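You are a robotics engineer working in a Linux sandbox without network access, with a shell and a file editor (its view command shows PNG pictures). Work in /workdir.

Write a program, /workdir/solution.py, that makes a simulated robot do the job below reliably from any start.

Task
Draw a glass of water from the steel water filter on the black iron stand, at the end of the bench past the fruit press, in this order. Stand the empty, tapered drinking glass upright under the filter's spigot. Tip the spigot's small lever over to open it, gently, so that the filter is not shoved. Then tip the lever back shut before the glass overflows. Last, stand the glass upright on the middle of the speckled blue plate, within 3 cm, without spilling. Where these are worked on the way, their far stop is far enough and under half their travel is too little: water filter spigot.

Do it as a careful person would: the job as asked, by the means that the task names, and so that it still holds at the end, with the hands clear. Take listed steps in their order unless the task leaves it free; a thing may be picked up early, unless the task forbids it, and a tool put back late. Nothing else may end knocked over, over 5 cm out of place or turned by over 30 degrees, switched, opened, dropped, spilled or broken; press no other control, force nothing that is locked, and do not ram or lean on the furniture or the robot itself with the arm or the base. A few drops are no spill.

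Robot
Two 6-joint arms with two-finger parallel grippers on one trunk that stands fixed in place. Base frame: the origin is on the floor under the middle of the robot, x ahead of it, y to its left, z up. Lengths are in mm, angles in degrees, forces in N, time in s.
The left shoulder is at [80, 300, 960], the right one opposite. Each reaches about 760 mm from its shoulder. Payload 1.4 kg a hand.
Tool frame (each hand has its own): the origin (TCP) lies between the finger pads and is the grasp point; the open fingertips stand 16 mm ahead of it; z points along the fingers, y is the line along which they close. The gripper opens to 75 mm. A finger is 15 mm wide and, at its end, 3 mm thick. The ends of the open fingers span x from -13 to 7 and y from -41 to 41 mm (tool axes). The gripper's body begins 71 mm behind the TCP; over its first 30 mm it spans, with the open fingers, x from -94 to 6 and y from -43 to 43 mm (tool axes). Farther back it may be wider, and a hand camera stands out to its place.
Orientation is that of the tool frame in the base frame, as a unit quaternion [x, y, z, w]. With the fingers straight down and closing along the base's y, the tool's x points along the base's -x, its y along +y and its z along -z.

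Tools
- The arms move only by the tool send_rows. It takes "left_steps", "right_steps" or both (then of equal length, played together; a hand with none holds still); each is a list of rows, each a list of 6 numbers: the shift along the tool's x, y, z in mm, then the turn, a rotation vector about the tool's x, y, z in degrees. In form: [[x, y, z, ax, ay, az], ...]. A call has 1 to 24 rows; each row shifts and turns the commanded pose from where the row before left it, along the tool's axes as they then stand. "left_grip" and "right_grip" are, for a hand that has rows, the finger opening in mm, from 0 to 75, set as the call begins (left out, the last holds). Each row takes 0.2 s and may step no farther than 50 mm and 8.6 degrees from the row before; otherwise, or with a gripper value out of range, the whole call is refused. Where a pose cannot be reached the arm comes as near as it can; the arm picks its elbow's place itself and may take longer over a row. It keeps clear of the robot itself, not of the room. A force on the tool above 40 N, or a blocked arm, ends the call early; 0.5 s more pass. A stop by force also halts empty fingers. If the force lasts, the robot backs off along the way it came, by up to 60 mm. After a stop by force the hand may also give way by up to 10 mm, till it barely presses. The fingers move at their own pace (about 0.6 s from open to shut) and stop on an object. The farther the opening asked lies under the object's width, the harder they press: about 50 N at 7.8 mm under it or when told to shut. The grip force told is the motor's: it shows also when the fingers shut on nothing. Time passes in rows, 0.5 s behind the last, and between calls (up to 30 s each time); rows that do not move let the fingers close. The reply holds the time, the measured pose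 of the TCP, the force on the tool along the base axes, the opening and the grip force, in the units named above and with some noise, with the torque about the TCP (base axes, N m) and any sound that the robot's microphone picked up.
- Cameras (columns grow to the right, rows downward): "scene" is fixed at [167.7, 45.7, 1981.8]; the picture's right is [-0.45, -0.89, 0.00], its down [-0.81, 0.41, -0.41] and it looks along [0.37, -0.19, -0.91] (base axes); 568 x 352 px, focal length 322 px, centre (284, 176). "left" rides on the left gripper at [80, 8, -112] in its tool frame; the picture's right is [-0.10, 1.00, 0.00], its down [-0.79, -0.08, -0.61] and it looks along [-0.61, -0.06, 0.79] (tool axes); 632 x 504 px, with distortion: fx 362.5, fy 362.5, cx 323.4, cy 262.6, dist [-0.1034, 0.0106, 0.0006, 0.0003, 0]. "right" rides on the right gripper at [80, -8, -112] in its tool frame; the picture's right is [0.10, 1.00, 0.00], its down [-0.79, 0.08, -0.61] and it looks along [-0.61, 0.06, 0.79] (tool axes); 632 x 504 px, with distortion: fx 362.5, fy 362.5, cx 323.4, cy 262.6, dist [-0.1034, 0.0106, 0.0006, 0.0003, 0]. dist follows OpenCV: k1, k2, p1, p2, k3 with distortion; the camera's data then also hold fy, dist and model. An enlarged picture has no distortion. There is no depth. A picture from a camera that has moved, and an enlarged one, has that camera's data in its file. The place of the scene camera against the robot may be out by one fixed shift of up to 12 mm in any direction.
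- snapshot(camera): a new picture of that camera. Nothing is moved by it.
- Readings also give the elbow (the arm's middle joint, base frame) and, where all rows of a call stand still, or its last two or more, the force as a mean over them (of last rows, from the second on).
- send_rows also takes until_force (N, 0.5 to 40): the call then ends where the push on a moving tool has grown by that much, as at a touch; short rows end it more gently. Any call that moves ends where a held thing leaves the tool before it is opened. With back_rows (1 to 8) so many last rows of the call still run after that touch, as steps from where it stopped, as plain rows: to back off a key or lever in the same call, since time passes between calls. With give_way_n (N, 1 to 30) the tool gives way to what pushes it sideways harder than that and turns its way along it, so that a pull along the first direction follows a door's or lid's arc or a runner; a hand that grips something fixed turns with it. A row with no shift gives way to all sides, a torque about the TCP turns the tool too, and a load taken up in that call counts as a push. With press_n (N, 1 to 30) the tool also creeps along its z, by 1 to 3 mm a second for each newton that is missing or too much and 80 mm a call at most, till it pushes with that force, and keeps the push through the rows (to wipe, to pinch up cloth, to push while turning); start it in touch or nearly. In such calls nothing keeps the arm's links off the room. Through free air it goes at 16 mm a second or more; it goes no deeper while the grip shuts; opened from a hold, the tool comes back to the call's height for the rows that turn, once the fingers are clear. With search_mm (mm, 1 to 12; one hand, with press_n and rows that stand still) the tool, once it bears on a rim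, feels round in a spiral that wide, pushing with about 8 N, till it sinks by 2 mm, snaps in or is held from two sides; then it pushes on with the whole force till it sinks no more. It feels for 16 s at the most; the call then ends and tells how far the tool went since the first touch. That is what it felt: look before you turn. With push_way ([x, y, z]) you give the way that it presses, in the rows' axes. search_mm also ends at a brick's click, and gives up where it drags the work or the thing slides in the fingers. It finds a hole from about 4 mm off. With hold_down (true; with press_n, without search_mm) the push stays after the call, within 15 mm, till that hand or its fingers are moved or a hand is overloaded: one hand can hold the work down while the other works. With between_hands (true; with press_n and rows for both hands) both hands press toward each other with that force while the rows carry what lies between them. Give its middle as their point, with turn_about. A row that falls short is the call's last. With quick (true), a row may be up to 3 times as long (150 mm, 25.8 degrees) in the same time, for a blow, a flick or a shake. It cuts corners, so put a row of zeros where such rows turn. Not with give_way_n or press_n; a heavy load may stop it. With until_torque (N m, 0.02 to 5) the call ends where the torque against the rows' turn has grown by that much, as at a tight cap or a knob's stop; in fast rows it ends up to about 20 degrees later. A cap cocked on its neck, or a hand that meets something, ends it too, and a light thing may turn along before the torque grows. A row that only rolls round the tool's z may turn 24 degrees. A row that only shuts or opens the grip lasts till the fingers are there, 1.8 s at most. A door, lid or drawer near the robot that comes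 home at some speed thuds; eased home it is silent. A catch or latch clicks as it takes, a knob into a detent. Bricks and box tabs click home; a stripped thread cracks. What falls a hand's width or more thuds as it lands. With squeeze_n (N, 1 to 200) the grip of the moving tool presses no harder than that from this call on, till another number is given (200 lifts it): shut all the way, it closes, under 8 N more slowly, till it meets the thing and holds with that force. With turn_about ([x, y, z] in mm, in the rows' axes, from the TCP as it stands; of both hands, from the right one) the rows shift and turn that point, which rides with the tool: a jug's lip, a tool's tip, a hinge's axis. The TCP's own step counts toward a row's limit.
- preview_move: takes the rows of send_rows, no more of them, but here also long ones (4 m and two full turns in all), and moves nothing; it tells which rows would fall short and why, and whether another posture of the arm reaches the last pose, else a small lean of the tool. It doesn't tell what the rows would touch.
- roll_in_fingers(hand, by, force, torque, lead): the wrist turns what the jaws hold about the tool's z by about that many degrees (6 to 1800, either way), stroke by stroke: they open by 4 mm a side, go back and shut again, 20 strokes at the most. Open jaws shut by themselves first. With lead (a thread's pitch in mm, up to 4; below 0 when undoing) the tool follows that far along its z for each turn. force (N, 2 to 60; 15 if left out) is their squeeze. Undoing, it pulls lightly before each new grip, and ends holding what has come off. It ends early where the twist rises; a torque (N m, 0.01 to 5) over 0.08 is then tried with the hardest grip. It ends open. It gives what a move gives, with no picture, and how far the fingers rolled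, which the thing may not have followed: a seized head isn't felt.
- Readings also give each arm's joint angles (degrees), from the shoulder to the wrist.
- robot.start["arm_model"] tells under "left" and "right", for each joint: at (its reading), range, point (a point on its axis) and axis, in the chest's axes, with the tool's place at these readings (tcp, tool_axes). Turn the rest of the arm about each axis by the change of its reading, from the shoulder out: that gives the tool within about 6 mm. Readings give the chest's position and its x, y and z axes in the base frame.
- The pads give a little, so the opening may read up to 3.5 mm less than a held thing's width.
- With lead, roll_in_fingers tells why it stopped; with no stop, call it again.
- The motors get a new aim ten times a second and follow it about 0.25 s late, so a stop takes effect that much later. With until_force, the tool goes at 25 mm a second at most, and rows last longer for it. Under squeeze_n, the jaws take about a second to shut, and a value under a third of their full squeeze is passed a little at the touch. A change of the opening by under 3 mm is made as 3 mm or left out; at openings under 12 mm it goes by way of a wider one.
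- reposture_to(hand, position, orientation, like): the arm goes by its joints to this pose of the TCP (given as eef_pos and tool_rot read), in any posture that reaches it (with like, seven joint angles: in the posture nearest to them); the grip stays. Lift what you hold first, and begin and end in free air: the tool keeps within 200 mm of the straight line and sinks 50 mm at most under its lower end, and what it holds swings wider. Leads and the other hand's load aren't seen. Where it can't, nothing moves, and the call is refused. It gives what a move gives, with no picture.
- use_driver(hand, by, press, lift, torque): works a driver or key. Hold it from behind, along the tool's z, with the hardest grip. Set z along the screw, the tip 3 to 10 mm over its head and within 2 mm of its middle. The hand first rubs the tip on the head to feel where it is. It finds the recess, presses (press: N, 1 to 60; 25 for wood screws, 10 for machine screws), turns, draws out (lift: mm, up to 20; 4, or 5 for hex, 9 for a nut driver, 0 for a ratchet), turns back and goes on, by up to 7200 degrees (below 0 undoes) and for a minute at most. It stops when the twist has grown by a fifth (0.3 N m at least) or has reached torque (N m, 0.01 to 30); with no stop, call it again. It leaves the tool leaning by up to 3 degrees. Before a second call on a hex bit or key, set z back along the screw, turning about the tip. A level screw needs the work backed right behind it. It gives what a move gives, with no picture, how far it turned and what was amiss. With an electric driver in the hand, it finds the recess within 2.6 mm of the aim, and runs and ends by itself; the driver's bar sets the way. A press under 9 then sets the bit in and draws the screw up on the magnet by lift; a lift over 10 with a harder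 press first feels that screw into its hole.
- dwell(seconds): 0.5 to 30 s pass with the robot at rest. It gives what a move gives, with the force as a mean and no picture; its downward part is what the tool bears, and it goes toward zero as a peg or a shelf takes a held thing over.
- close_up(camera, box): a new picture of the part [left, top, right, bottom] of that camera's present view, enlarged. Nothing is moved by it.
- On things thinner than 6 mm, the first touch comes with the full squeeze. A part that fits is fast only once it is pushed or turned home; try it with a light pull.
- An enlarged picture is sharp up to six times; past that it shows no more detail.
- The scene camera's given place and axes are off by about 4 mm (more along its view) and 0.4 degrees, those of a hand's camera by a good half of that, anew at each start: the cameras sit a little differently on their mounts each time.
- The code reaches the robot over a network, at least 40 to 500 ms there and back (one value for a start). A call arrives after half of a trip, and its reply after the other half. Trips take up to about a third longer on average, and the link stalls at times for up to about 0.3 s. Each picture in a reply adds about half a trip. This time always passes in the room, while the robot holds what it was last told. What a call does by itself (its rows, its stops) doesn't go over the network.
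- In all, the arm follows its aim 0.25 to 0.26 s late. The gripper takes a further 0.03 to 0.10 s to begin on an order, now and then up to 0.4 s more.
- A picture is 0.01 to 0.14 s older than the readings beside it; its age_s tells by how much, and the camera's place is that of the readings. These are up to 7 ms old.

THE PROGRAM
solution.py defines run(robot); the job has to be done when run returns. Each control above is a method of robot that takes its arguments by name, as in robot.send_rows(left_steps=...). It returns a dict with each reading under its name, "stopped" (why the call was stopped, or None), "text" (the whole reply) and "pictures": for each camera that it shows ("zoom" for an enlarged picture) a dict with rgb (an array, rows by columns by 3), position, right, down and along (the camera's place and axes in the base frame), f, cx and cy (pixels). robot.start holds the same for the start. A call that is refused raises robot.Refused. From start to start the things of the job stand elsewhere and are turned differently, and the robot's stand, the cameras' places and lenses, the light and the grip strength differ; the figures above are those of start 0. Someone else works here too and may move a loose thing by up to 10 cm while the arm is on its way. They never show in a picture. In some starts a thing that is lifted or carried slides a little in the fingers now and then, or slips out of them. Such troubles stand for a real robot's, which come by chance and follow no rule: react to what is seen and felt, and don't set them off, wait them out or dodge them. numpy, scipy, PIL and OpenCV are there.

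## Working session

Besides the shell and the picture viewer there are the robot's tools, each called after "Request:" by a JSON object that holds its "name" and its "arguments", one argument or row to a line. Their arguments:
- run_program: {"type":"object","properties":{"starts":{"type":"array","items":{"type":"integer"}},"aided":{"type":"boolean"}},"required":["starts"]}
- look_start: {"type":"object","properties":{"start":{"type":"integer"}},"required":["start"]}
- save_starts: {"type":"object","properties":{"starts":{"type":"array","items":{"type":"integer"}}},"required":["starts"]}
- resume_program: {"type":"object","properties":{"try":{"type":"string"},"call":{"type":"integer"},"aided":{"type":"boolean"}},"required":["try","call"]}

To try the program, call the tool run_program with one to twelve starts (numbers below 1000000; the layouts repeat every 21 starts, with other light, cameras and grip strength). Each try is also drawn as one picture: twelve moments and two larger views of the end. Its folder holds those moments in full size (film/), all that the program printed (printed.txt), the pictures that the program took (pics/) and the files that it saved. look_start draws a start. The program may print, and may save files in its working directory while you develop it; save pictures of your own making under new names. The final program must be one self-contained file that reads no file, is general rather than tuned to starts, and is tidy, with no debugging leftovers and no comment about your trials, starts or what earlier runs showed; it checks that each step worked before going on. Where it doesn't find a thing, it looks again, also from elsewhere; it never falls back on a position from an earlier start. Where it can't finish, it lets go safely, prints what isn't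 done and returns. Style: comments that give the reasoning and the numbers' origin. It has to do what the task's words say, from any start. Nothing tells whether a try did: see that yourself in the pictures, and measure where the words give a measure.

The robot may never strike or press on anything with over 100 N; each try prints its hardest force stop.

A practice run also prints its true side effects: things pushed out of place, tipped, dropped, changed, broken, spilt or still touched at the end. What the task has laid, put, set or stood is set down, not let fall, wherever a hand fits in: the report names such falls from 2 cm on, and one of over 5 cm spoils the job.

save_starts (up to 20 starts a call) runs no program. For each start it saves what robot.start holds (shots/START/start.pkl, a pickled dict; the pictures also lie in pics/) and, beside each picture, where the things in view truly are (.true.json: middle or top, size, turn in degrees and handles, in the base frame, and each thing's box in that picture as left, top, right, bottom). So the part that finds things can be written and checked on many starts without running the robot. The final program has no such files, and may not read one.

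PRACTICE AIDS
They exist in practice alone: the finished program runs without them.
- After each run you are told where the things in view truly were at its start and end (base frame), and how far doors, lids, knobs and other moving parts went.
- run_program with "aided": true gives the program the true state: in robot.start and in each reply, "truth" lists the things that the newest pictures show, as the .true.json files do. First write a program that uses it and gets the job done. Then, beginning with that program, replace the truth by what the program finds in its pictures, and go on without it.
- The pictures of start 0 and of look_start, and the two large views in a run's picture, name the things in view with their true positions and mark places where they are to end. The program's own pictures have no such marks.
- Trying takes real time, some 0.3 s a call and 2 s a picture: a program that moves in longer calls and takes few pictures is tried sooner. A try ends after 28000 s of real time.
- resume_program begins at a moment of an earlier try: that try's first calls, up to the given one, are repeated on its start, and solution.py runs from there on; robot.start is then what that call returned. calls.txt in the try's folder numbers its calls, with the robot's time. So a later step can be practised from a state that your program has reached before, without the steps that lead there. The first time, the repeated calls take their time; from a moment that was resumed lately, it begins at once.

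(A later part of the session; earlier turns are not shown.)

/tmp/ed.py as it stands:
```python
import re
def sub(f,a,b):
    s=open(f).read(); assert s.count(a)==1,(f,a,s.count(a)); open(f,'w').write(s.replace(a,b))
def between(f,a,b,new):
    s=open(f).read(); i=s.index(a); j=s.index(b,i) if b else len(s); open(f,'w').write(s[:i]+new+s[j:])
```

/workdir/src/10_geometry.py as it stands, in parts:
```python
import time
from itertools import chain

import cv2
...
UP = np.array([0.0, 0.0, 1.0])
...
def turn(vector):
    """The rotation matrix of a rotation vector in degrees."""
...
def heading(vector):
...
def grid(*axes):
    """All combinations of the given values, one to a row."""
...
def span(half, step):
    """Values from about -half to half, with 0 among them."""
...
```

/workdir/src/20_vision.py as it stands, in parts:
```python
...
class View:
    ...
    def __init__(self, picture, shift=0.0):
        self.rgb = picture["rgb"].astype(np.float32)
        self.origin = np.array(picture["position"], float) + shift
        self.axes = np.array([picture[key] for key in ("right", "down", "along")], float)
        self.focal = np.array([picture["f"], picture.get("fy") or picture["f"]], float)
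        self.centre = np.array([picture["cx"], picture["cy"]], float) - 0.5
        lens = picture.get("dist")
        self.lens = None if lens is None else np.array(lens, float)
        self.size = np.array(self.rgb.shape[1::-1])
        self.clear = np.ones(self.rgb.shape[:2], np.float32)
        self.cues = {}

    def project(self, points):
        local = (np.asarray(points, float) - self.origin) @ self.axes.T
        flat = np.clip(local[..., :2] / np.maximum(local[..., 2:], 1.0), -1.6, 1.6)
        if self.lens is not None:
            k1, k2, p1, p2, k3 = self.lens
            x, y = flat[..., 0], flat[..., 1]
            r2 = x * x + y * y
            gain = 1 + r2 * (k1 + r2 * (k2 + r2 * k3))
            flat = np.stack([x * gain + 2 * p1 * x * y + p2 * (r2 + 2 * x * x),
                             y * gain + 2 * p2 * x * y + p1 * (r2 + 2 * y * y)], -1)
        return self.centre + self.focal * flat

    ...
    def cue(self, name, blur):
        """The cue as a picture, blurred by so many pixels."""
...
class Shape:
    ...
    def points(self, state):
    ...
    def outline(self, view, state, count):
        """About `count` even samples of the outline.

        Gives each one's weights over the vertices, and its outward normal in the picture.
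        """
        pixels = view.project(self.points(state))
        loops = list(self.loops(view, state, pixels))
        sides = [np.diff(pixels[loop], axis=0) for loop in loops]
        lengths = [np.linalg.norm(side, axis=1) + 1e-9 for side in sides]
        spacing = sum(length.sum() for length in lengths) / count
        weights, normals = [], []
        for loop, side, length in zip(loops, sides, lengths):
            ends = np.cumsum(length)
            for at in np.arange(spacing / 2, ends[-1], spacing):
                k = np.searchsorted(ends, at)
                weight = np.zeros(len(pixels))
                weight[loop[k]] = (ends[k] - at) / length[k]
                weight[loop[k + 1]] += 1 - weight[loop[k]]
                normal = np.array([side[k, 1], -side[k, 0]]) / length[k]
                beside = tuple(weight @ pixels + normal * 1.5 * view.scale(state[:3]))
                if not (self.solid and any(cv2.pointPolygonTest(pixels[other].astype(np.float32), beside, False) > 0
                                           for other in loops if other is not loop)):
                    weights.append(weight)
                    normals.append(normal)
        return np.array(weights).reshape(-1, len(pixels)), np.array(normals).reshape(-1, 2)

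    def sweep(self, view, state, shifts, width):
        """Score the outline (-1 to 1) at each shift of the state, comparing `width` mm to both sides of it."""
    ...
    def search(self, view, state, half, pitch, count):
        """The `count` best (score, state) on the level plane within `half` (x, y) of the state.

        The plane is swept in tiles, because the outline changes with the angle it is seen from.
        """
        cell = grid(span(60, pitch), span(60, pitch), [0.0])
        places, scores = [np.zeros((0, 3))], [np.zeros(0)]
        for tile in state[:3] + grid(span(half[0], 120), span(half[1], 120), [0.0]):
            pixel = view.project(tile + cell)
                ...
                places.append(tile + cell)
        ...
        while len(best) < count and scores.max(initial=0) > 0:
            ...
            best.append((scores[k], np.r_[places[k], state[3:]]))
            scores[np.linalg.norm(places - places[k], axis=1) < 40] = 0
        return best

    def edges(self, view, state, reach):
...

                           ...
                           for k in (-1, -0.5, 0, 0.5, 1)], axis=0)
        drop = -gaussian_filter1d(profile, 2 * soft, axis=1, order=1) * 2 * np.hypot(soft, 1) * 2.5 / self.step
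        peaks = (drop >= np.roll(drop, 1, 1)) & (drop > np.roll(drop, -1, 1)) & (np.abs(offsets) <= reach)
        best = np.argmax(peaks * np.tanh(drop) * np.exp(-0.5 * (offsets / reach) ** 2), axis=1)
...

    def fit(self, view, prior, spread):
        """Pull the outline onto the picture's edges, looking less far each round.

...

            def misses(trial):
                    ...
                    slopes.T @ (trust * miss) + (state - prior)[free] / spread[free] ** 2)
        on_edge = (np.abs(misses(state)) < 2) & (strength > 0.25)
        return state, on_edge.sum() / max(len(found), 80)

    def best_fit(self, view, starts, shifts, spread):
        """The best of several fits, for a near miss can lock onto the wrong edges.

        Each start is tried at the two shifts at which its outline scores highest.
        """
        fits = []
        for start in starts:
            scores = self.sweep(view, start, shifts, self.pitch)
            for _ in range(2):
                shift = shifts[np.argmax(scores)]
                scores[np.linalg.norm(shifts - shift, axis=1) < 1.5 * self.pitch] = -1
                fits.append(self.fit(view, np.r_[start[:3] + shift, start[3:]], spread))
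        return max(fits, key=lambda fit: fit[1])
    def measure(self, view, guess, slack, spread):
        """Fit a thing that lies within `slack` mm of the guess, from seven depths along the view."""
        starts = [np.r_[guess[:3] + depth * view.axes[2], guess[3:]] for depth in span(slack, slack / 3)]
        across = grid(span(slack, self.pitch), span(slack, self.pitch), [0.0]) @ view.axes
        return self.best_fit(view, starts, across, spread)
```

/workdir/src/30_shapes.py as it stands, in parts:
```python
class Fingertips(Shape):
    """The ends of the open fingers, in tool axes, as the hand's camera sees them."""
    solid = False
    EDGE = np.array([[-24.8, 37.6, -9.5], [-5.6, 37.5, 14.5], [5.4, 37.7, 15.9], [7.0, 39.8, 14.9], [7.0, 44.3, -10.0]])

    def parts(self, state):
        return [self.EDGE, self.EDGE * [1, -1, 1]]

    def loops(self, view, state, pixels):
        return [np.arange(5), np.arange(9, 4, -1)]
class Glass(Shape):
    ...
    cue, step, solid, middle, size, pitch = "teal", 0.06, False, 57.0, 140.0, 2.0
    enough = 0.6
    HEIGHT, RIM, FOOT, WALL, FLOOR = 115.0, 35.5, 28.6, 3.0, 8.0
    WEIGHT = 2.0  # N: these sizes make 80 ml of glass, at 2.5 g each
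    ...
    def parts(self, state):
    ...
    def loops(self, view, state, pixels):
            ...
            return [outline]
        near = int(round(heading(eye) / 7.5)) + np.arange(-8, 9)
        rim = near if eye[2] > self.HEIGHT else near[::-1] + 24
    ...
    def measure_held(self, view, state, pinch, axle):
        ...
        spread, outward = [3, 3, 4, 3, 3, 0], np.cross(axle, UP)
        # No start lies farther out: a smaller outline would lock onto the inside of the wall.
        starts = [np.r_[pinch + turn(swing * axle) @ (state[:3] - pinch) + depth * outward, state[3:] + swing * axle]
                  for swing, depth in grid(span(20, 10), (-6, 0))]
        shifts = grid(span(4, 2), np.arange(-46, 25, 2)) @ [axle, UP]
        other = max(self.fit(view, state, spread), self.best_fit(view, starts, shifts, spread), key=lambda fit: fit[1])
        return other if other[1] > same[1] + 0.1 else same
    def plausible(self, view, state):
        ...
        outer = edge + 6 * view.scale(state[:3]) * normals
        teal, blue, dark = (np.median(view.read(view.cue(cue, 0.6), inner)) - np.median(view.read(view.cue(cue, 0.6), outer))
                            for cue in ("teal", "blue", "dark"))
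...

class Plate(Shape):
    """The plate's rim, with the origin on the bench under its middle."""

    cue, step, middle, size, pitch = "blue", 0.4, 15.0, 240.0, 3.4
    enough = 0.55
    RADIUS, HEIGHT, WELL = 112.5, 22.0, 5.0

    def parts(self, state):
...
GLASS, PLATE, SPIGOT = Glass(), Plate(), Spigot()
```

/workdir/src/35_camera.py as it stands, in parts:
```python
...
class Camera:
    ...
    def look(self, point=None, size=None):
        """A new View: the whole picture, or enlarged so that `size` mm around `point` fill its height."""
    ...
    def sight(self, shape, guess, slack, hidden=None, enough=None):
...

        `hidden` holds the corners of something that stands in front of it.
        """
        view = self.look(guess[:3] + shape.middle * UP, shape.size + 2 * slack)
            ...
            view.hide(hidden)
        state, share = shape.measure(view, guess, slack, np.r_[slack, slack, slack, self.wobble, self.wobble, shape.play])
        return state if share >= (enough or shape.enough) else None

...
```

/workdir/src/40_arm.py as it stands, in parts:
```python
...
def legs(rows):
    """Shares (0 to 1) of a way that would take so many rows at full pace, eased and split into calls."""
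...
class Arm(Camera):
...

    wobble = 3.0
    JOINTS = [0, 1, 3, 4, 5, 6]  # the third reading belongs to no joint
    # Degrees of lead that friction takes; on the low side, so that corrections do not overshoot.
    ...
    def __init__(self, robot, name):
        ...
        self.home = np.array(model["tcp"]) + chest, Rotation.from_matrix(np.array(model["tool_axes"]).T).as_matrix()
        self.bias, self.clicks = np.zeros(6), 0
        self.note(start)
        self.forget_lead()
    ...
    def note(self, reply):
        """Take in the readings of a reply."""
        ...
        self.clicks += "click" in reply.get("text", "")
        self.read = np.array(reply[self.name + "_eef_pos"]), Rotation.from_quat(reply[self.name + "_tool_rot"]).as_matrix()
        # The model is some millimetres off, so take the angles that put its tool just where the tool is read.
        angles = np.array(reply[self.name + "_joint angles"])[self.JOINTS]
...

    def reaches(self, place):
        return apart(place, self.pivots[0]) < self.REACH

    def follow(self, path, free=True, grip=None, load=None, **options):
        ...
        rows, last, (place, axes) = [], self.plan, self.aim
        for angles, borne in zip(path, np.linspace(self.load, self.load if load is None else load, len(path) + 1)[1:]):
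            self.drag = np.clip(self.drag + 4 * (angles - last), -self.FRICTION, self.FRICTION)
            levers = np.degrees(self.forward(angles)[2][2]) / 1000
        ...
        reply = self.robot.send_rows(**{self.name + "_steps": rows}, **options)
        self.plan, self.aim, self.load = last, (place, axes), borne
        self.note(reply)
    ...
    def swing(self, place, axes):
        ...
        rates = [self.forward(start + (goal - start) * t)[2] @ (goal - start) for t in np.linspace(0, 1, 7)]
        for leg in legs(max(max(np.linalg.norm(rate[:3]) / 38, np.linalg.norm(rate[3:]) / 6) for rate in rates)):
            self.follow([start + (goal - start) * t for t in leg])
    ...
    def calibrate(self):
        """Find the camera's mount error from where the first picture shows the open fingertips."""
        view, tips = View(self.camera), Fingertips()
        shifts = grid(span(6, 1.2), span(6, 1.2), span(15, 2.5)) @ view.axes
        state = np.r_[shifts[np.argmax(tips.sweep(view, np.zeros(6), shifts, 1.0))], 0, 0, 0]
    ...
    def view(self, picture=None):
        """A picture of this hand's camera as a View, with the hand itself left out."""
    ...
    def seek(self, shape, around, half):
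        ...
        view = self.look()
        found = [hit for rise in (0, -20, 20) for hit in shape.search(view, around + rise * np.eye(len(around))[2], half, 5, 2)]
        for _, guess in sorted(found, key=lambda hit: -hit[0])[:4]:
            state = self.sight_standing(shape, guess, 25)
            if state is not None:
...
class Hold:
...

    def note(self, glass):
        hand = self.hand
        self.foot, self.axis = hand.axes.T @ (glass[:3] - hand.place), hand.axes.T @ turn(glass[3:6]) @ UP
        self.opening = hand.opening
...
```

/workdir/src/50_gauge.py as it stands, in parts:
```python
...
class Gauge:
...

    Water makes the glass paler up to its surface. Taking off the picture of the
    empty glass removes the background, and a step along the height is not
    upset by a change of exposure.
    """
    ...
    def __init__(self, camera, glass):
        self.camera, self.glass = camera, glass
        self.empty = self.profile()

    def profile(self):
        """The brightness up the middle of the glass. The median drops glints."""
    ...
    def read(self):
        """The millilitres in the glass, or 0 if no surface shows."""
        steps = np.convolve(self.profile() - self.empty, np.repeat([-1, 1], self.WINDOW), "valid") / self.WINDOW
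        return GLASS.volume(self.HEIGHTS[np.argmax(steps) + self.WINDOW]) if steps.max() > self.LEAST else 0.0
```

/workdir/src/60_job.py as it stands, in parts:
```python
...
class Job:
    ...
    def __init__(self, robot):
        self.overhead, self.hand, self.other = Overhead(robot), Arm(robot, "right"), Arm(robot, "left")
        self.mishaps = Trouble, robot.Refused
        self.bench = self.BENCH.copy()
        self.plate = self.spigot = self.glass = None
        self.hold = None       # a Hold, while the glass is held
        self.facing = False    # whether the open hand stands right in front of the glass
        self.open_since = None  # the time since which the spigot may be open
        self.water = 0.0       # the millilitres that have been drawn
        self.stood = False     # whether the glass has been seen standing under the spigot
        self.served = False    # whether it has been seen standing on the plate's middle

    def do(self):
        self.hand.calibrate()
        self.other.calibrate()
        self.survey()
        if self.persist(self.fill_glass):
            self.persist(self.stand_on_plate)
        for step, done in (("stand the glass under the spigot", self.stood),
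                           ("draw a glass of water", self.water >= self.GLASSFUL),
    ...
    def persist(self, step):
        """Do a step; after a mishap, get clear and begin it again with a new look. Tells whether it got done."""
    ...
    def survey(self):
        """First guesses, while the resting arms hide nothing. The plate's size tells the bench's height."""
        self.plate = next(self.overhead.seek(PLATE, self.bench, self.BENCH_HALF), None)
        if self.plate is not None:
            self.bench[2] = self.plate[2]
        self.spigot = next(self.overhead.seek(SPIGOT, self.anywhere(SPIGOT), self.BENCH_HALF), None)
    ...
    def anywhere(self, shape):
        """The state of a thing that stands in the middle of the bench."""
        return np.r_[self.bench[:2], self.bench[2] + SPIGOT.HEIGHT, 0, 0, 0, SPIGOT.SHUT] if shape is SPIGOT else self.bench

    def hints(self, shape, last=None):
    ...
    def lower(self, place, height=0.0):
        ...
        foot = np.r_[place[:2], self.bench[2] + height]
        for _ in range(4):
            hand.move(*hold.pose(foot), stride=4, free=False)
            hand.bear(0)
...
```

Request:
{"name": "run_program", "arguments": {
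  "starts": [105,127,110,113],
  "aided": true
}}

```text
start 105: the program ran to its end; ended at 217 s after 127 calls; force stops 0; side effects: none; picture: runs/028_start105/film.png
truly, at the start (base frame, mm): drinking glass middle [553.0, -144.0, 968.0], turned -28.0 degrees; spot under the filter spigot top [685.0, -450.0, 910.0], turned -90.0 degrees; dinner plate middle [520.0, 86.0, 921.0], turned 23.0 degrees; coffee bean jar middle [500.0, 341.0, 960.0], turned 90.0 degrees; mug middle [471.0, 531.0, 954.0], turned 180.0 degrees; mug middle [610.0, 460.0, 954.0], turned 90.0 degrees; fifth bench cabinet drawer middle [644.0, -230.0, 755.0], slid to 0.0 (shut 0.0, open 410.0); fourth bench cabinet top drawer middle [644.0, 510.0, 755.0], slid to 0.0 (shut 0.0, open 410.0); dent corn jar middle [500.0, 671.0, 960.0], turned 90.0 degrees; coffee mill crank middle [675.0, 150.0, 1073.0], turned to 0.0 degrees (shut 0.0, open 360.0)
truly, at the end (base frame, mm): drinking glass middle [517.0, 83.0, 973.0], turned -2.0 degrees; spot under the filter spigot top [685.0, -450.0, 910.0], turned -90.0 degrees; dinner plate middle [520.0, 86.0, 921.0], turned 22.0 degrees; coffee bean jar middle [500.0, 341.0, 960.0], turned 90.0 degrees; mug middle [471.0, 531.0, 954.0], turned 180.0 degrees; mug middle [610.0, 460.0, 954.0], turned 90.0 degrees; coffee mill crank middle [675.0, 150.0, 1073.0], turned to 0.0 degrees (shut 0.0, open 360.0); grain mill crank middle [687.0, 480.0, 1091.0], turned to 0.0 degrees (shut 0.0, open 360.0); dent corn jar middle [500.0, 671.0, 960.0], turned 90.0 degrees; baseboard heater thermostat dial middle [30.0, -597.0, 1215.0], turned to 0.0 degrees (shut 0.0, open 240.0)
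truly, parts that move: fifth bench cabinet drawer slides from 0 (shut) to 410 (open) mm: 0 at the start, 0 to 0 on the way, 0 at the end; fourth bench cabinet top drawer slides from 0 (shut) to 410 (open) mm: 0 at the start, 0 to 0 on the way, 0 at the end; coffee mill crank turns from 0 (shut) to 360 (open) degrees: 0 at the start, 0 to 0 on the way, 0 at the end; water filter spigot turns from 0 (shut) to 50 (open) degrees: -0 at the start, -0 to -0 on the way, 0 at the end; baseboard heater thermostat dial turns from 0 (shut) to 240 (open) degrees: 0 at the start, 0 to 0 on the way, 0 at the end; fruit press lever turns from 0 (shut) to 75 (open) degrees: 0 at the start, 0 to 0 on the way, 0 at the end; grain mill crank turns from 0 (shut) to 360 (open) degrees: 0 at the start, 0 to 0 on the way, 0 at the end
FAULT open
Trouble: injected
The glass stands 1 mm from the plate's middle.

start 127: the program ran to its end; ended at 280 s after 189 calls; force stops 0; side effects: none; picture: runs/028_start127/film.png
truly, at the start (base frame, mm): drinking glass middle [536.0, -243.0, 968.0], turned 88.0 degrees; spot under the filter spigot top [685.0, -450.0, 910.0], turned -90.0 degrees; dinner plate middle [501.0, -8.0, 921.0], turned 172.0 degrees; mug middle [471.0, 360.0, 954.0], turned 180.0 degrees; coffee bean jar middle [500.0, 170.0, 960.0], turned 90.0 degrees; dent corn jar middle [500.0, 500.0, 960.0], turned 90.0 degrees; mug middle [610.0, 289.0, 954.0], turned 90.0 degrees; fifth bench cabinet drawer middle [644.0, -230.0, 755.0], slid to 0.0 (shut 0.0, open 410.0); fourth bench cabinet top drawer middle [644.0, 510.0, 755.0], slid to 0.0 (shut 0.0, open 410.0); coffee mill crank middle [675.0, 150.0, 1073.0], turned to 0.0 degrees (shut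 0.0, open 360.0)
truly, at the end (base frame, mm): drinking glass middle [495.0, -14.0, 973.0], turned 110.0 degrees; spot under the filter spigot top [685.0, -450.0, 910.0], turned -90.0 degrees; dinner plate middle [501.0, -8.0, 921.0], turned 172.0 degrees; mug middle [471.0, 360.0, 954.0], turned 180.0 degrees; coffee bean jar middle [500.0, 170.0, 960.0], turned 90.0 degrees; dent corn jar middle [500.0, 500.0, 960.0], turned 90.0 degrees; mug middle [610.0, 289.0, 954.0], turned 90.0 degrees; coffee mill crank middle [675.0, 150.0, 1073.0], turned to 0.0 degrees (shut 0.0, open 360.0); baseboard heater thermostat dial middle [30.0, -597.0, 1215.0], turned to 0.0 degrees (shut 0.0, open 240.0)
truly, parts that move: fifth bench cabinet drawer slides from 0 (shut) to 410 (open) mm: 0 at the start, 0 to 0 on the way, 0 at the end; fourth bench cabinet top drawer slides from 0 (shut) to 410 (open) mm: 0 at the start, 0 to 0 on the way, 0 at the end; coffee mill crank turns from 0 (shut) to 360 (open) degrees: 0 at the start, 0 to 0 on the way, 0 at the end; water filter spigot turns from 0 (shut) to 50 (open) degrees: -0 at the start, -0 to 50 on the way, 0 at the end; baseboard heater thermostat dial turns from 0 (shut) to 240 (open) degrees: 0 at the start, 0 to 0 on the way, 0 at the end; fruit press lever turns from 0 (shut) to 75 (open) degrees: 0 at the start, 0 to 0 on the way, 0 at the end; grain mill crank turns from 0 (shut) to 360 (open) degrees: 0 at the start, 0 to 0 on the way, 0 at the end
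FAULT halfopen
Trouble: injected
The glass holds about 133 ml.
Trouble: too little water has run
The glass holds about 247 ml.
The glass stands 9 mm from the plate's middle.

start 110: the program ran to its end; ended at 165 s after 126 calls; force stops 0; side effects: spilled 8 ml or g; something was spilt; picture: runs/028_start110/film.png
truly, at the start (base frame, mm): drinking glass middle [559.0, -404.0, 968.0], turned 20.0 degrees; spot under the filter spigot top [685.0, -450.0, 910.0], turned -90.0 degrees; dinner plate middle [608.0, 39.0, 921.0], turned -74.0 degrees; coffee bean jar middle [529.0, 230.0, 960.0], turned 90.0 degrees; mug middle [500.0, 420.0, 954.0], turned 180.0 degrees; mug middle [639.0, 349.0, 954.0], turned 90.0 degrees; dent corn jar middle [529.0, 560.0, 960.0], turned 90.0 degrees; fifth bench cabinet drawer middle [644.0, -230.0, 755.0], slid to 0.0 (shut 0.0, open 410.0); fourth bench cabinet top drawer middle [644.0, 510.0, 755.0], slid to 0.0 (shut 0.0, open 410.0); venison cube middle [515.0, 665.0, 930.0], turned 90.0 degrees; venison cube middle [544.0, 665.0, 930.0], turned 90.0 degrees; coffee mill crank middle [675.0, 150.0, 1073.0], turned to 0.0 degrees (shut 0.0, open 360.0); meat bowl middle [529.0, 680.0, 933.0], turned 90.0 degrees; venison cube middle [515.0, 694.0, 930.0], turned 90.0 degrees
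truly, at the end (base frame, mm): drinking glass middle [602.0, 37.0, 973.0], turned 65.0 degrees; spot under the filter spigot top [685.0, -450.0, 910.0], turned -90.0 degrees; dinner plate middle [608.0, 39.0, 921.0], turned -74.0 degrees; coffee bean jar middle [529.0, 230.0, 960.0], turned 90.0 degrees; mug middle [500.0, 420.0, 954.0], turned 180.0 degrees; mug middle [639.0, 349.0, 954.0], turned 90.0 degrees; dent corn jar middle [529.0, 560.0, 960.0], turned 90.0 degrees; coffee mill crank middle [675.0, 150.0, 1073.0], turned to 0.0 degrees (shut 0.0, open 360.0); grain mill crank middle [687.0, 480.0, 1091.0], turned to 0.0 degrees (shut 0.0, open 360.0); venison cube middle [515.0, 665.0, 930.0], turned 90.0 degrees
truly, parts that move: fifth bench cabinet drawer slides from 0 (shut) to 410 (open) mm: 0 at the start, 0 to 0 on the way, 0 at the end; fourth bench cabinet top drawer slides from 0 (shut) to 410 (open) mm: 0 at the start, 0 to 0 on the way, 0 at the end; coffee mill crank turns from 0 (shut) to 360 (open) degrees: 0 at the start, 0 to 0 on the way, 0 at the end; water filter spigot turns from 0 (shut) to 50 (open) degrees: -0 at the start, -0 to 50 on the way, 0 at the end; baseboard heater thermostat dial turns from 0 (shut) to 240 (open) degrees: 0 at the start, 0 to 0 on the way, 0 at the end; fruit press lever turns from 0 (shut) to 75 (open) degrees: 0 at the start, 0 to 0 on the way, 0 at the end; grain mill crank turns from 0 (shut) to 360 (open) degrees: 0 at the start, 0 to 0 on the way, 0 at the end
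FAULT noshut
The glass holds about 298 ml.
The glass stands 6 mm from the plate's middle.

start 113: the program ran to its end; ended at 279 s after 197 calls; force stops 0; side effects: none; picture: runs/028_start113/film.png
truly, at the start (base frame, mm): drinking glass middle [470.0, -281.0, 968.0], turned 22.0 degrees; spot under the filter spigot top [685.0, -450.0, 910.0], turned -90.0 degrees; water filter spigot middle [690.0, -450.0, 1116.0], turned to -0.0 degrees (shut 0.0, open 50.0); dinner plate middle [567.0, 79.0, 921.0], turned -138.0 degrees; coffee bean jar middle [500.0, 309.0, 960.0], turned 90.0 degrees; mug middle [471.0, 499.0, 954.0], turned 180.0 degrees; mug middle [610.0, 428.0, 954.0], turned 90.0 degrees; fourth bench cabinet top drawer middle [644.0, 510.0, 755.0], slid to 0.0 (shut 0.0, open 410.0); coffee mill crank middle [675.0, 150.0, 1073.0], turned to 0.0 degrees (shut 0.0, open 360.0)
truly, at the end (base frame, mm): drinking glass middle [565.0, 77.0, 973.0], turned 73.0 degrees; spot under the filter spigot top [685.0, -450.0, 910.0], turned -90.0 degrees; water filter spigot middle [690.0, -449.0, 1116.0], turned to 0.0 degrees (shut 0.0, open 50.0); dinner plate middle [567.0, 79.0, 921.0], turned -138.0 degrees; coffee bean jar middle [500.0, 309.0, 960.0], turned 90.0 degrees; mug middle [471.0, 499.0, 954.0], turned 180.0 degrees; mug middle [610.0, 428.0, 954.0], turned 90.0 degrees; coffee mill crank middle [675.0, 150.0, 1073.0], turned to 0.0 degrees (shut 0.0, open 360.0)
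truly, parts that move: water filter spigot turns from 0 (shut) to 50 (open) degrees: -0 at the start, -0 to 50 on the way, 0 at the end; fourth bench cabinet top drawer slides from 0 (shut) to 410 (open) mm: 0 at the start, 0 to 0 on the way, 0 at the end; coffee mill crank turns from 0 (shut) to 360 (open) degrees: 0 at the start, 0 to 0 on the way, 0 at the end; fruit press lever turns from 0 (shut) to 75 (open) degrees: 0 at the start, 0 to 0 on the way, 0 at the end; fifth bench cabinet drawer slides from 0 (shut) to 410 (open) mm: 0 at the start, 0 to 0 on the way, 0 at the end; grain mill crank turns from 0 (shut) to 360 (open) degrees: 0 at the start, 0 to 0 on the way, 0 at the end
FAULT run
Trouble: injected
The glass holds about 235 ml.
Trouble: the glass has slid in the fingers
The glass stands 7 mm from the plate's middle.
```

```bash
cd /workdir; cp -r src old/src_v5; cat > /tmp/e8.py <<'EOF'
import sys; sys.path.insert(0,'/tmp')
from ed import *
G,V,S,C,A,W,J=['src/'+n for n in '10_geometry.py 20_vision.py 30_shapes.py 35_camera.py 40_arm.py 50_gauge.py 60_job.py'.split()]
sub(G,'import time\nfrom itertools import chain\n','''"""Draw a glass of water from the filter's spigot and stand it on the blue plate.

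Things are found by fitting their outlines to pictures. The scene camera gives a
first guess, and the hand's camera measures again from near by: the arm's
readings are a centimetre or two off, but what the hand sees next to itself is not.

The right hand takes the glass from the side and stands it under the spigot. It
pinches the lever and turns it over, while the left hand's camera watches the
water rise, and turns it back when the glass is four fifths full. Then the glass
is carried, low and upright, to the plate's middle. A step that goes wrong ends
with the spigot shut and the glass put down, and begins again with a new look.

Lengths are in mm and angles in degrees, in the base frame unless said otherwise.
"""
import time
''')
# vision
sub(V,'''        Each start is tried at the two shifts at which its outline scores highest.
        """
        fits = []
        for start in starts:
            scores = self.sweep(view, start, shifts, self.pitch)''','''        Each seed is tried at the two shifts at which its outline scores highest.
        """
        fits = []
        for seed in seeds:
            scores = self.sweep(view, seed, shifts, self.pitch)''')
sub(V,'def best_fit(self, view, starts,','def best_fit(self, view, seeds,')
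sub(V,'np.r_[start[:3] + shift, start[3:]]','np.r_[seed[:3] + shift, seed[3:]]')
sub(V,'        starts = [np.r_[guess','        seeds = [np.r_[guess')
sub(V,'self.best_fit(view, starts, across','self.best_fit(view, seeds, across')
sub(V,'''        self.centre = np.array([picture["cx"], picture["cy"]], float) - 0.5
''','''        self.centre = np.array([picture["cx"], picture["cy"]], float) - 0.5  # pixels count from their middles here
''')
sub(V,'''        local = (np.asarray(points, float) - self.origin) @ self.axes.T
''','''        """The pixels of these points. Those far outside the picture are clipped, where the lens model fails."""
        local = (np.asarray(points, float) - self.origin) @ self.axes.T
''')
sub(V,'''    def parts(self, state):
        raise NotImplementedError
''','''    def parts(self, state):
        """The vertices of each convex part, in the thing's own axes."""
        raise NotImplementedError
''')
sub(V,'''        drop = -gaussian_filter1d(profile, 2 * soft, axis=1, order=1) * 2 * np.hypot(soft, 1) * 2.5 / self.step
''','''        # A step blurred by s samples has a greatest slope of 1 / (2.5 s), so a full step comes out as 1.
        drop = -gaussian_filter1d(profile, 2 * soft, axis=1, order=1) * 2 * np.hypot(soft, 1) * 2.5 / self.step
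''')
sub(V,'''        on_edge = (np.abs''','''        # Half of the 160 samples have to be in view for a full share.
        on_edge = (np.abs''')
sub(V,'''            for _ in range(4):
                miss = misses(state)''','''            for _ in range(4):  # least squares, in which edges that belong to something else count ever less
                miss = misses(state)''')
sub(V,'''            for _ in range(2):
                shift = shifts''','''            for _ in range(2):
                shift = shifts''')
sub(V,'''            scores[np.linalg.norm(places - places[k], axis=1) < 40] = 0
''','''            scores[np.linalg.norm(places - places[k], axis=1) < 40] = 0  # nearer ones are the same thing
''')
sub(V,'''                if not (self.solid and any(cv2.pointPolygonTest(pixels[other].astype(np.float32), beside, False) > 0
                                           for other in loops if other is not loop)):
''','''                if not (self.solid and any(cv2.pointPolygonTest(pixels[other].astype(np.float32), beside, False) > 0
                                           for other in loops if other is not loop)):
''')
# shapes
sub(S,'class Fingertips(Shape):','''# ---------------------------------------------------------------- the things
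# Their sizes are measured off the cameras' pictures. Their places are not given here.

class Fingertips(Shape):''')
sub(S,'''    EDGE = np.array([[-24.8, 37.6, -9.5], [-5.6, 37.5, 14.5], [5.4, 37.7, 15.9], [7.0, 39.8, 14.9], [7.0, 44.3, -10.0]])
''','''    EDGE = np.array([[-24.8, 37.6, -9.5], [-5.6, 37.5, 14.5], [5.4, 37.7, 15.9], [7, 39.8, 14.9], [7, 44.3, -10]])
''')
sub(S,"    enough = 0.6\n","    enough = 0.6  # its edges are faint\n")
sub(S,"    enough = 0.55\n    RADIUS, HEIGHT, WELL = 112.5, 22.0, 5.0\n","    enough = 0.55  # the arm or the glass may cover part of it\n    RADIUS, HEIGHT, WELL = 112.5, 22.0, 5.0  # the well is the flat middle that the glass stands on\n")
sub(S,'''        near = int(round(heading(eye) / 7.5))''','''        # The third of each ring that faces the eye. Rings have 48 vertices; the rim's begin at 96, the floor's at 144.
        near = int(round(heading(eye) / 7.5))''')
sub(S,'''        # No start lies farther out: a smaller outline would lock onto the inside of the wall.
        starts = [np.r_[pinch + turn(swing * axle) @ (state[:3] - pinch) + depth * outward, state[3:] + swing * axle]
                  for swing, depth in grid(span(20, 10), (-6, 0))]
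''','''        # No seed lies farther out: a smaller outline would lock onto the inside of the wall.
        seeds = [np.r_[pinch + turn(swing * axle) @ (state[:3] - pinch) + depth * outward, state[3:] + swing * axle]
                 for swing, depth in grid(span(20, 10), (-6, 0))]
''')
sub(S,'self.best_fit(view, starts, shifts, spread), key=lambda fit: fit[1])','self.best_fit(view, seeds, shifts, spread), key=lambda fit: fit[1])')
between(S,'        teal, blue, dark = (np.median','\n\nclass Plate','''        teal, blue, dark = (np.median(view.read(image, inner)) - np.median(view.read(image, outer))
                            for image in (view.cue(cue, 0.6) for cue in ("teal", "blue", "dark")))
        uneven = np.ptp(np.percentile(view.read(view.cue("blue", 0.6), inner), [15, 85]))
        # Wide bounds around the tint of one wall and floor of glass over wood.
        return 0.03 < teal < 0.35 and 0.08 < blue < 0.6 and -0.05 < dark < 0.4 and uneven < 0.25
''')
sub(C,'''        state, share = shape.measure(view, guess, slack, np.r_[slack, slack, slack, self.wobble, self.wobble, shape.play])
''','''        spread = np.r_[slack, slack, slack, self.wobble, self.wobble, shape.play]
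        state, share = shape.measure(view, guess, slack, spread)
''')
sub(C,'''        `hidden` holds the corners of something that stands in front of it.
''','''        `hidden` holds the corners of something that stands in front of it, and
        `enough` the share of its outline that has to show, if not the usual one.
''')
# arm
sub(A,'''        self.read = np.array(reply[self.name + "_eef_pos"]), Rotation.from_quat(reply[self.name + "_tool_rot"]).as_matrix()
''','''        self.read = (np.array(reply[self.name + "_eef_pos"]),
                     Rotation.from_quat(reply[self.name + "_tool_rot"]).as_matrix())
''')
sub(A,'''        for angles, borne in zip(path, np.linspace(self.load, self.load if load is None else load, len(path) + 1)[1:]):
''','''        loads = np.linspace(self.load, self.load if load is None else load, len(path) + 1)[1:]
        for angles, borne in zip(path, loads):
            # The drag flips over quickly when a joint turns back, but not at once, which would jerk the water.
''')
sub(A,"self.plan, self.aim, self.load = last, (place, axes), borne","self.plan, self.aim, self.load = last, (place, axes), loads[-1]")
sub(A,'''        found = [hit for rise in (0, -20, 20) for hit in shape.search(view, around + rise * np.eye(len(around))[2], half, 5, 2)]
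''','''        found = [hit for rise in (0, -20, 20)
                 for hit in shape.search(view, np.r_[around[:3] + rise * UP, around[3:]], half, 5, 2)]
''')
sub(A,'''    wobble = 3.0
''','''    wobble = 3.0  # the hand lies 2 to 6 degrees from where it is read
''')
sub(A,'''    def reaches(self, place):
''','''    def reaches(self, place):
        """Whether it can stand a glass at this place."""
''')
sub(A,'''        self.bias, self.clicks = np.zeros(6), 0
''','''        self.bias = np.zeros(6)
        self.clicks = 0  # how many have been heard in this arm's calls
''')
sub(A,'''        for leg in legs(max(max(np.linalg.norm(rate[:3]) / 38''','''        # 38 mm and 6 degrees a row leave room for the lead.
        for leg in legs(max(max(np.linalg.norm(rate[:3]) / 38''')
sub(A,'''        shifts = grid(span(6, 1.2)''','''        # Three times the mount's stated error, which is greatest along the view.
        shifts = grid(span(6, 1.2)''')
sub(A,'''    def note(self, glass):
''','''    def note(self, glass):
        """Take it that the glass is now in this state."""
''')
# gauge
sub(W,'''        steps = np.convolve(self.profile() - self.empty,''','''        steps = np.convolve(self.profile() - self.before,''')
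sub(W,"        self.empty = self.profile()","        self.before = self.profile()")
sub(W,'''    Water makes the glass paler up to its surface. Taking off the picture of the
    empty glass removes the background, and a step along the height is not
    upset by a change of exposure.''','''    Water makes the glass paler up to its surface. Taking off the picture from
    before the water ran removes the background, and a step along the height is
    not upset by a change of exposure.''')
# job
sub(J,'''        self.mishaps = Trouble, robot.Refused
''','''        # The last two come from a picture that shows nothing to fit.
        self.mishaps = Trouble, robot.Refused, ValueError, cv2.error
''')
between(J,'        self.hold = None       #','        for step, done in','''        self.hold = None        # a Hold, while the glass is held
        self.facing = False     # whether the open hand stands right in front of the glass
        self.open_since = None  # the time since which the spigot may be open
        self.water = 0.0        # the millilitres that have been drawn
        self.stood = False      # whether the glass has been seen standing under the spigot
        self.served = False     # whether it has been seen standing on the plate's middle

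    def do(self):
        for step in (self.survey, self.fill_glass, self.stand_on_plate):
            if not self.persist(step):
                break
''')
sub(J,'''        """First guesses, while the resting arms hide nothing. The plate's size tells the bench's height."""
''','''        """First guesses, while the resting arms hide nothing. The plate's size tells the bench's height."""
        self.hand.calibrate()
        self.other.calibrate()
''')
sub(J,'''        return np.r_[self.bench[:2], self.bench[2] + SPIGOT.HEIGHT, 0, 0, 0, SPIGOT.SHUT] if shape is SPIGOT else self.bench
''','''        if shape is SPIGOT:
            return np.r_[self.bench[:3] + SPIGOT.HEIGHT * UP, 0, 0, 0, SPIGOT.SHUT]
        return self.bench
''')
EOF
python3 /tmp/e8.py
cat > dev/final.sh <<'EOF'
cd /workdir; python3 - <<'PY'
import glob
open('solution.py','w').write('\n\n\n'.join(open(f).read().strip('\n') for f in sorted(glob.glob('src/[1-9]*.py')))+'\n')
PY
EOF
sh dev/final.sh; awk 'length>120{print FILENAME":"FNR": "length}' solution.py; python3 -m pyflakes solution.py 2>&1 | head; grep -n "OPEN\b\|\.home\|chain" solution.py; sed -n '/^class Job/,/def pick/p' solution.py
```

```text
solution.py:846: 122
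python3.13: No module named pyflakes
420:    SHUT, OPEN = -25.0, 25.0
546:        self.home = np.array(model["tcp"]) + chest, Rotation.from_matrix(np.array(model["tool_axes"]).T).as_matrix()
584:        place = rotation @ self.home[0] + offset
586:        return place, rotation @ self.home[1], slopes
class Job:
    """The right hand does the work. The left one watches the water, and takes over if the plate lies far off."""

    # The part of a bench of usual height that the arms can reach: its middle, and half its depth and width.
    BENCH, BENCH_HALF = np.array([560.0, 0.0, 900.0, 0, 0, 0]), (240, 600)
    TRIES = 7       # of a step; each slide of the glass costs one
    CLEAR = 190.0   # height over the bench at which a hand passes over glass, jars and mugs

    # The glass is taken from the side, a little over its middle, where the 75 mm jaws have 5 mm to spare
    # on each side. At this pitch the camera under the hand clears the bench, and the gripper's top the spigot.
    GRASP, PITCH = 66.0, 25.0
    LOW, HIGH = 16.0, 34.0  # carrying heights: just clear of the bench, and clear of the plate's rim
    LANE = 135.0            # this far in front of the spigot, the glass passes the press and the stand's legs
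    AROUND_PLATE = 170.0    # this far from the plate's middle, the glass's foot is 3 cm clear of the rim
    SHORT = 8.0             # the glass stops this short of the plate's middle: things behind the plate may overhang it
    STAGE = 80.0            # the hold is checked this often; a glass that drags its foot so far leans by under 10 degrees

    # The lever snaps to the nearer end of its 50 degrees, so a turn of 35 is enough either way. The arm
    # reaches no steeper pitch out there, and at a lower one the camera would come near the glass.
    SHUT_PITCH, OPEN_PITCH = -24.0, 11.0
    # The TCP from the pivot, for level fingers: their lower edge is 7 mm under it, and so clears the block by 9.
    PINCH = np.array([-3.0, 0.0, 16.0])

    FLOW = 25.0      # ml/s of the open spigot
    PORTION = 220.0  # ml: four fifths of the glass's depth, which leaves 2 cm for carrying
    GLASSFUL = 140.0  # ml: with less it is topped up; with more, there is no room for the shortest draw
    # Seconds' worth of full flow that run while the lever is turned open, and while it is turned back.
    OPENING, SHUTTING = 0.6, 1.4

    def __init__(self, robot):
        self.overhead, self.hand, self.other = Overhead(robot), Arm(robot, "right"), Arm(robot, "left")
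        # The last two come from a picture that shows nothing to fit.
        self.mishaps = Trouble, robot.Refused, ValueError, cv2.error
        self.bench = self.BENCH.copy()
        self.plate = self.spigot = self.glass = None
        self.hold = None        # a Hold, while the glass is held
        self.facing = False     # whether the open hand stands right in front of the glass
        self.open_since = None  # the time since which the spigot may be open
        self.water = 0.0        # the millilitres that have been drawn
        self.stood = False      # whether the glass has been seen standing under the spigot
        self.served = False     # whether it has been seen standing on the plate's middle

    def do(self):
        for step in (self.survey, self.fill_glass, self.stand_on_plate):
            if not self.persist(step):
                break
        for step, done in (("stand the glass under the spigot", self.stood),
                           ("draw a glass of water", self.water >= self.GLASSFUL),
                           ("shut the spigot", self.open_since is None),
                           ("stand the glass on the plate", self.served)):
            if not done:
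                print("Not done:", step)

    def persist(self, step):
        """Do a step; after a mishap, get clear and begin it again with a new look. Tells whether it got done."""
        for _ in range(self.TRIES):
            try:
                step()
                return True
            except self.mishaps as mishap:
                print("Trouble:", mishap)
                self.get_clear()
        return False

    def get_clear(self):
        """Shut the spigot, put the glass down and draw both hands back, as far as each can be done."""
        for step in (self.shut_spigot, self.avoid_rim, self.put_down, self.let_go, lambda: self.park(self.other)):
            try:
                step()
            except self.mishaps as mishap:
                print("Trouble in getting clear:", mishap)

    # ------------------------------------------------------------ finding things

    def survey(self):
        """First guesses, while the resting arms hide nothing. The plate's size tells the bench's height."""
        self.hand.calibrate()
        self.other.calibrate()
        self.plate = next(self.overhead.seek(PLATE, self.bench, self.BENCH_HALF), None)
        if self.plate is not None:
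            self.bench[2] = self.plate[2]
        self.spigot = next(self.overhead.seek(SPIGOT, self.anywhere(SPIGOT), self.BENCH_HALF), None)
        self.glass = next(self.overhead.seek(GLASS, self.bench, self.BENCH_HALF), None)

    def anywhere(self, shape):
        """The state of a thing that stands in the middle of the bench."""
        if shape is SPIGOT:
            return np.r_[self.bench[:3] + SPIGOT.HEIGHT * UP, 0, 0, 0, SPIGOT.SHUT]
        return self.bench

    def hints(self, shape, last=None):
        """Places at which to look for a thing: where it last was, then what the scene camera and the hand see.

        The hand goes to three lookouts, and so uncovers other parts of the scene camera's view too.
        """
        hand = self.hand
        if last is not None:
            yield last
        yield from self.overhead.seek(shape, self.anywhere(shape), self.BENCH_HALF)
        for yaw in hand.side * np.array([20, -15, -50]):
            self.lift_hand()
            hand.swing(np.r_[(hand.pivots[0] + 330 * level(yaw))[:2], self.bench[2] + self.CLEAR], attitude(yaw, 50))
            state = hand.seek(shape, self.anywhere(shape), self.BENCH_HALF)
            if state is not None:
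                yield state
            yield from self.overhead.seek(shape, self.anywhere(shape), self.BENCH_HALF)

    def lift_hand(self):
        """Bring the hand above the things on the bench, before it goes any way across."""
        self.facing = False
        if self.hand.place[2] < self.bench[2] + self.CLEAR - 60:
            self.hand.rise(self.bench[2] + self.CLEAR - 10)

    def park(self, arm):
        """Take an arm out of the way and out of the scene camera's view, to just in front of its shoulder."""
        arm.rise(self.bench[2] + self.CLEAR)
        arm.swing(np.r_[arm.pivots[0][:2] + [270, 0], self.bench[2] + self.CLEAR], attitude(0, 55))

    def find_spigot(self):
        """Measure the spigot with the empty hand: it cannot be seen well through the glass."""
        hand = self.hand
        for guess in self.hints(SPIGOT, self.spigot):
            yaw = hand.radial(guess)
            pose = guess[:3] - 115 * level(yaw) + 25 * UP, attitude(yaw, self.PITCH)
            if hand.solve(*pose) is None:
                continue
            self.lift_hand()
            hand.swing(*pose)
            # The first look allows for a wrist that is 6 degrees off; the second has the spigot in its middle.
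            state = hand.sight_standing(SPIGOT, guess, 60)
            state = None if state is None else hand.sight_standing(SPIGOT, state, 12)
            if state is not None:
                self.spigot, self.bench[2] = state, state[2] - SPIGOT.HEIGHT
                return
        raise Trouble("the spigot is not to be seen")

    def beside(self, place, yaw, back, height, pitch):
        """The pose that faces a place along a heading."""
        return place[:3] + height * UP - back * level(yaw), attitude(yaw, pitch)

    def approach(self, glass):
        """The heading along which to take the glass.

        Straight out is best, but a near glass is taken aslant, so that the elbow does not go behind the robot.
        """
        radial = self.hand.radial(glass)
        for yaw in radial + self.hand.side * np.arange(0, 51, 10):
            postures = [self.hand.solve(*self.beside(glass, yaw, back, self.GRASP, self.PITCH)) for back in (65, 0)]
            if all(angles is not None and angles[1] > -22 for angles in postures):
                break
        return yaw

    def overlook(self, guess):
        """Look for the glass from above its rim, where a glass that has been moved is not in the way."""
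        hand = self.hand
        for _ in range(3):
            guess = np.r_[guess[:2], self.bench[2:]]
            yaw = np.clip(self.approach(guess), hand.radial(guess) - 35, hand.radial(guess) + 35)
            poses = [self.beside(guess, yaw, *view) for view in ((110, 150, 52), (170, 140, 36))]
            poses = [pose for pose in poses if hand.solve(*pose) is not None]
            if not poses:
                break
            self.lift_hand()
            hand.swing(*poses[0])
            state = hand.seek(GLASS, guess, (120, 120))
            if state is None or apart(state, guess) < 40:
                return state
            guess = state
        return None

    def face_glass(self):
        """Stand off from the glass, far enough to see all of it and to leave the watcher's view free."""
        self.hand.move(*self.beside(self.glass, self.approach(self.glass), 115, 95, self.PITCH), stride=20)
        self.facing = True

    def find_glass(self):
        state = self.hand.sight_standing(GLASS, self.glass, 25) if self.facing else None
        if state is None:
            state = next(filter(lambda seen: seen is not None, map(self.overlook, self.hints(GLASS, self.glass))), None)
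        if state is None:
            raise Trouble("no standing glass is to be seen")
        self.glass = state

    def find_plate(self):
        self.plate = next(self.hints(PLATE), None)
        if self.plate is None:
            raise Trouble("the plate is not to be seen")

    # ------------------------------------------------------------ handling the glass

    def pick(self):
```

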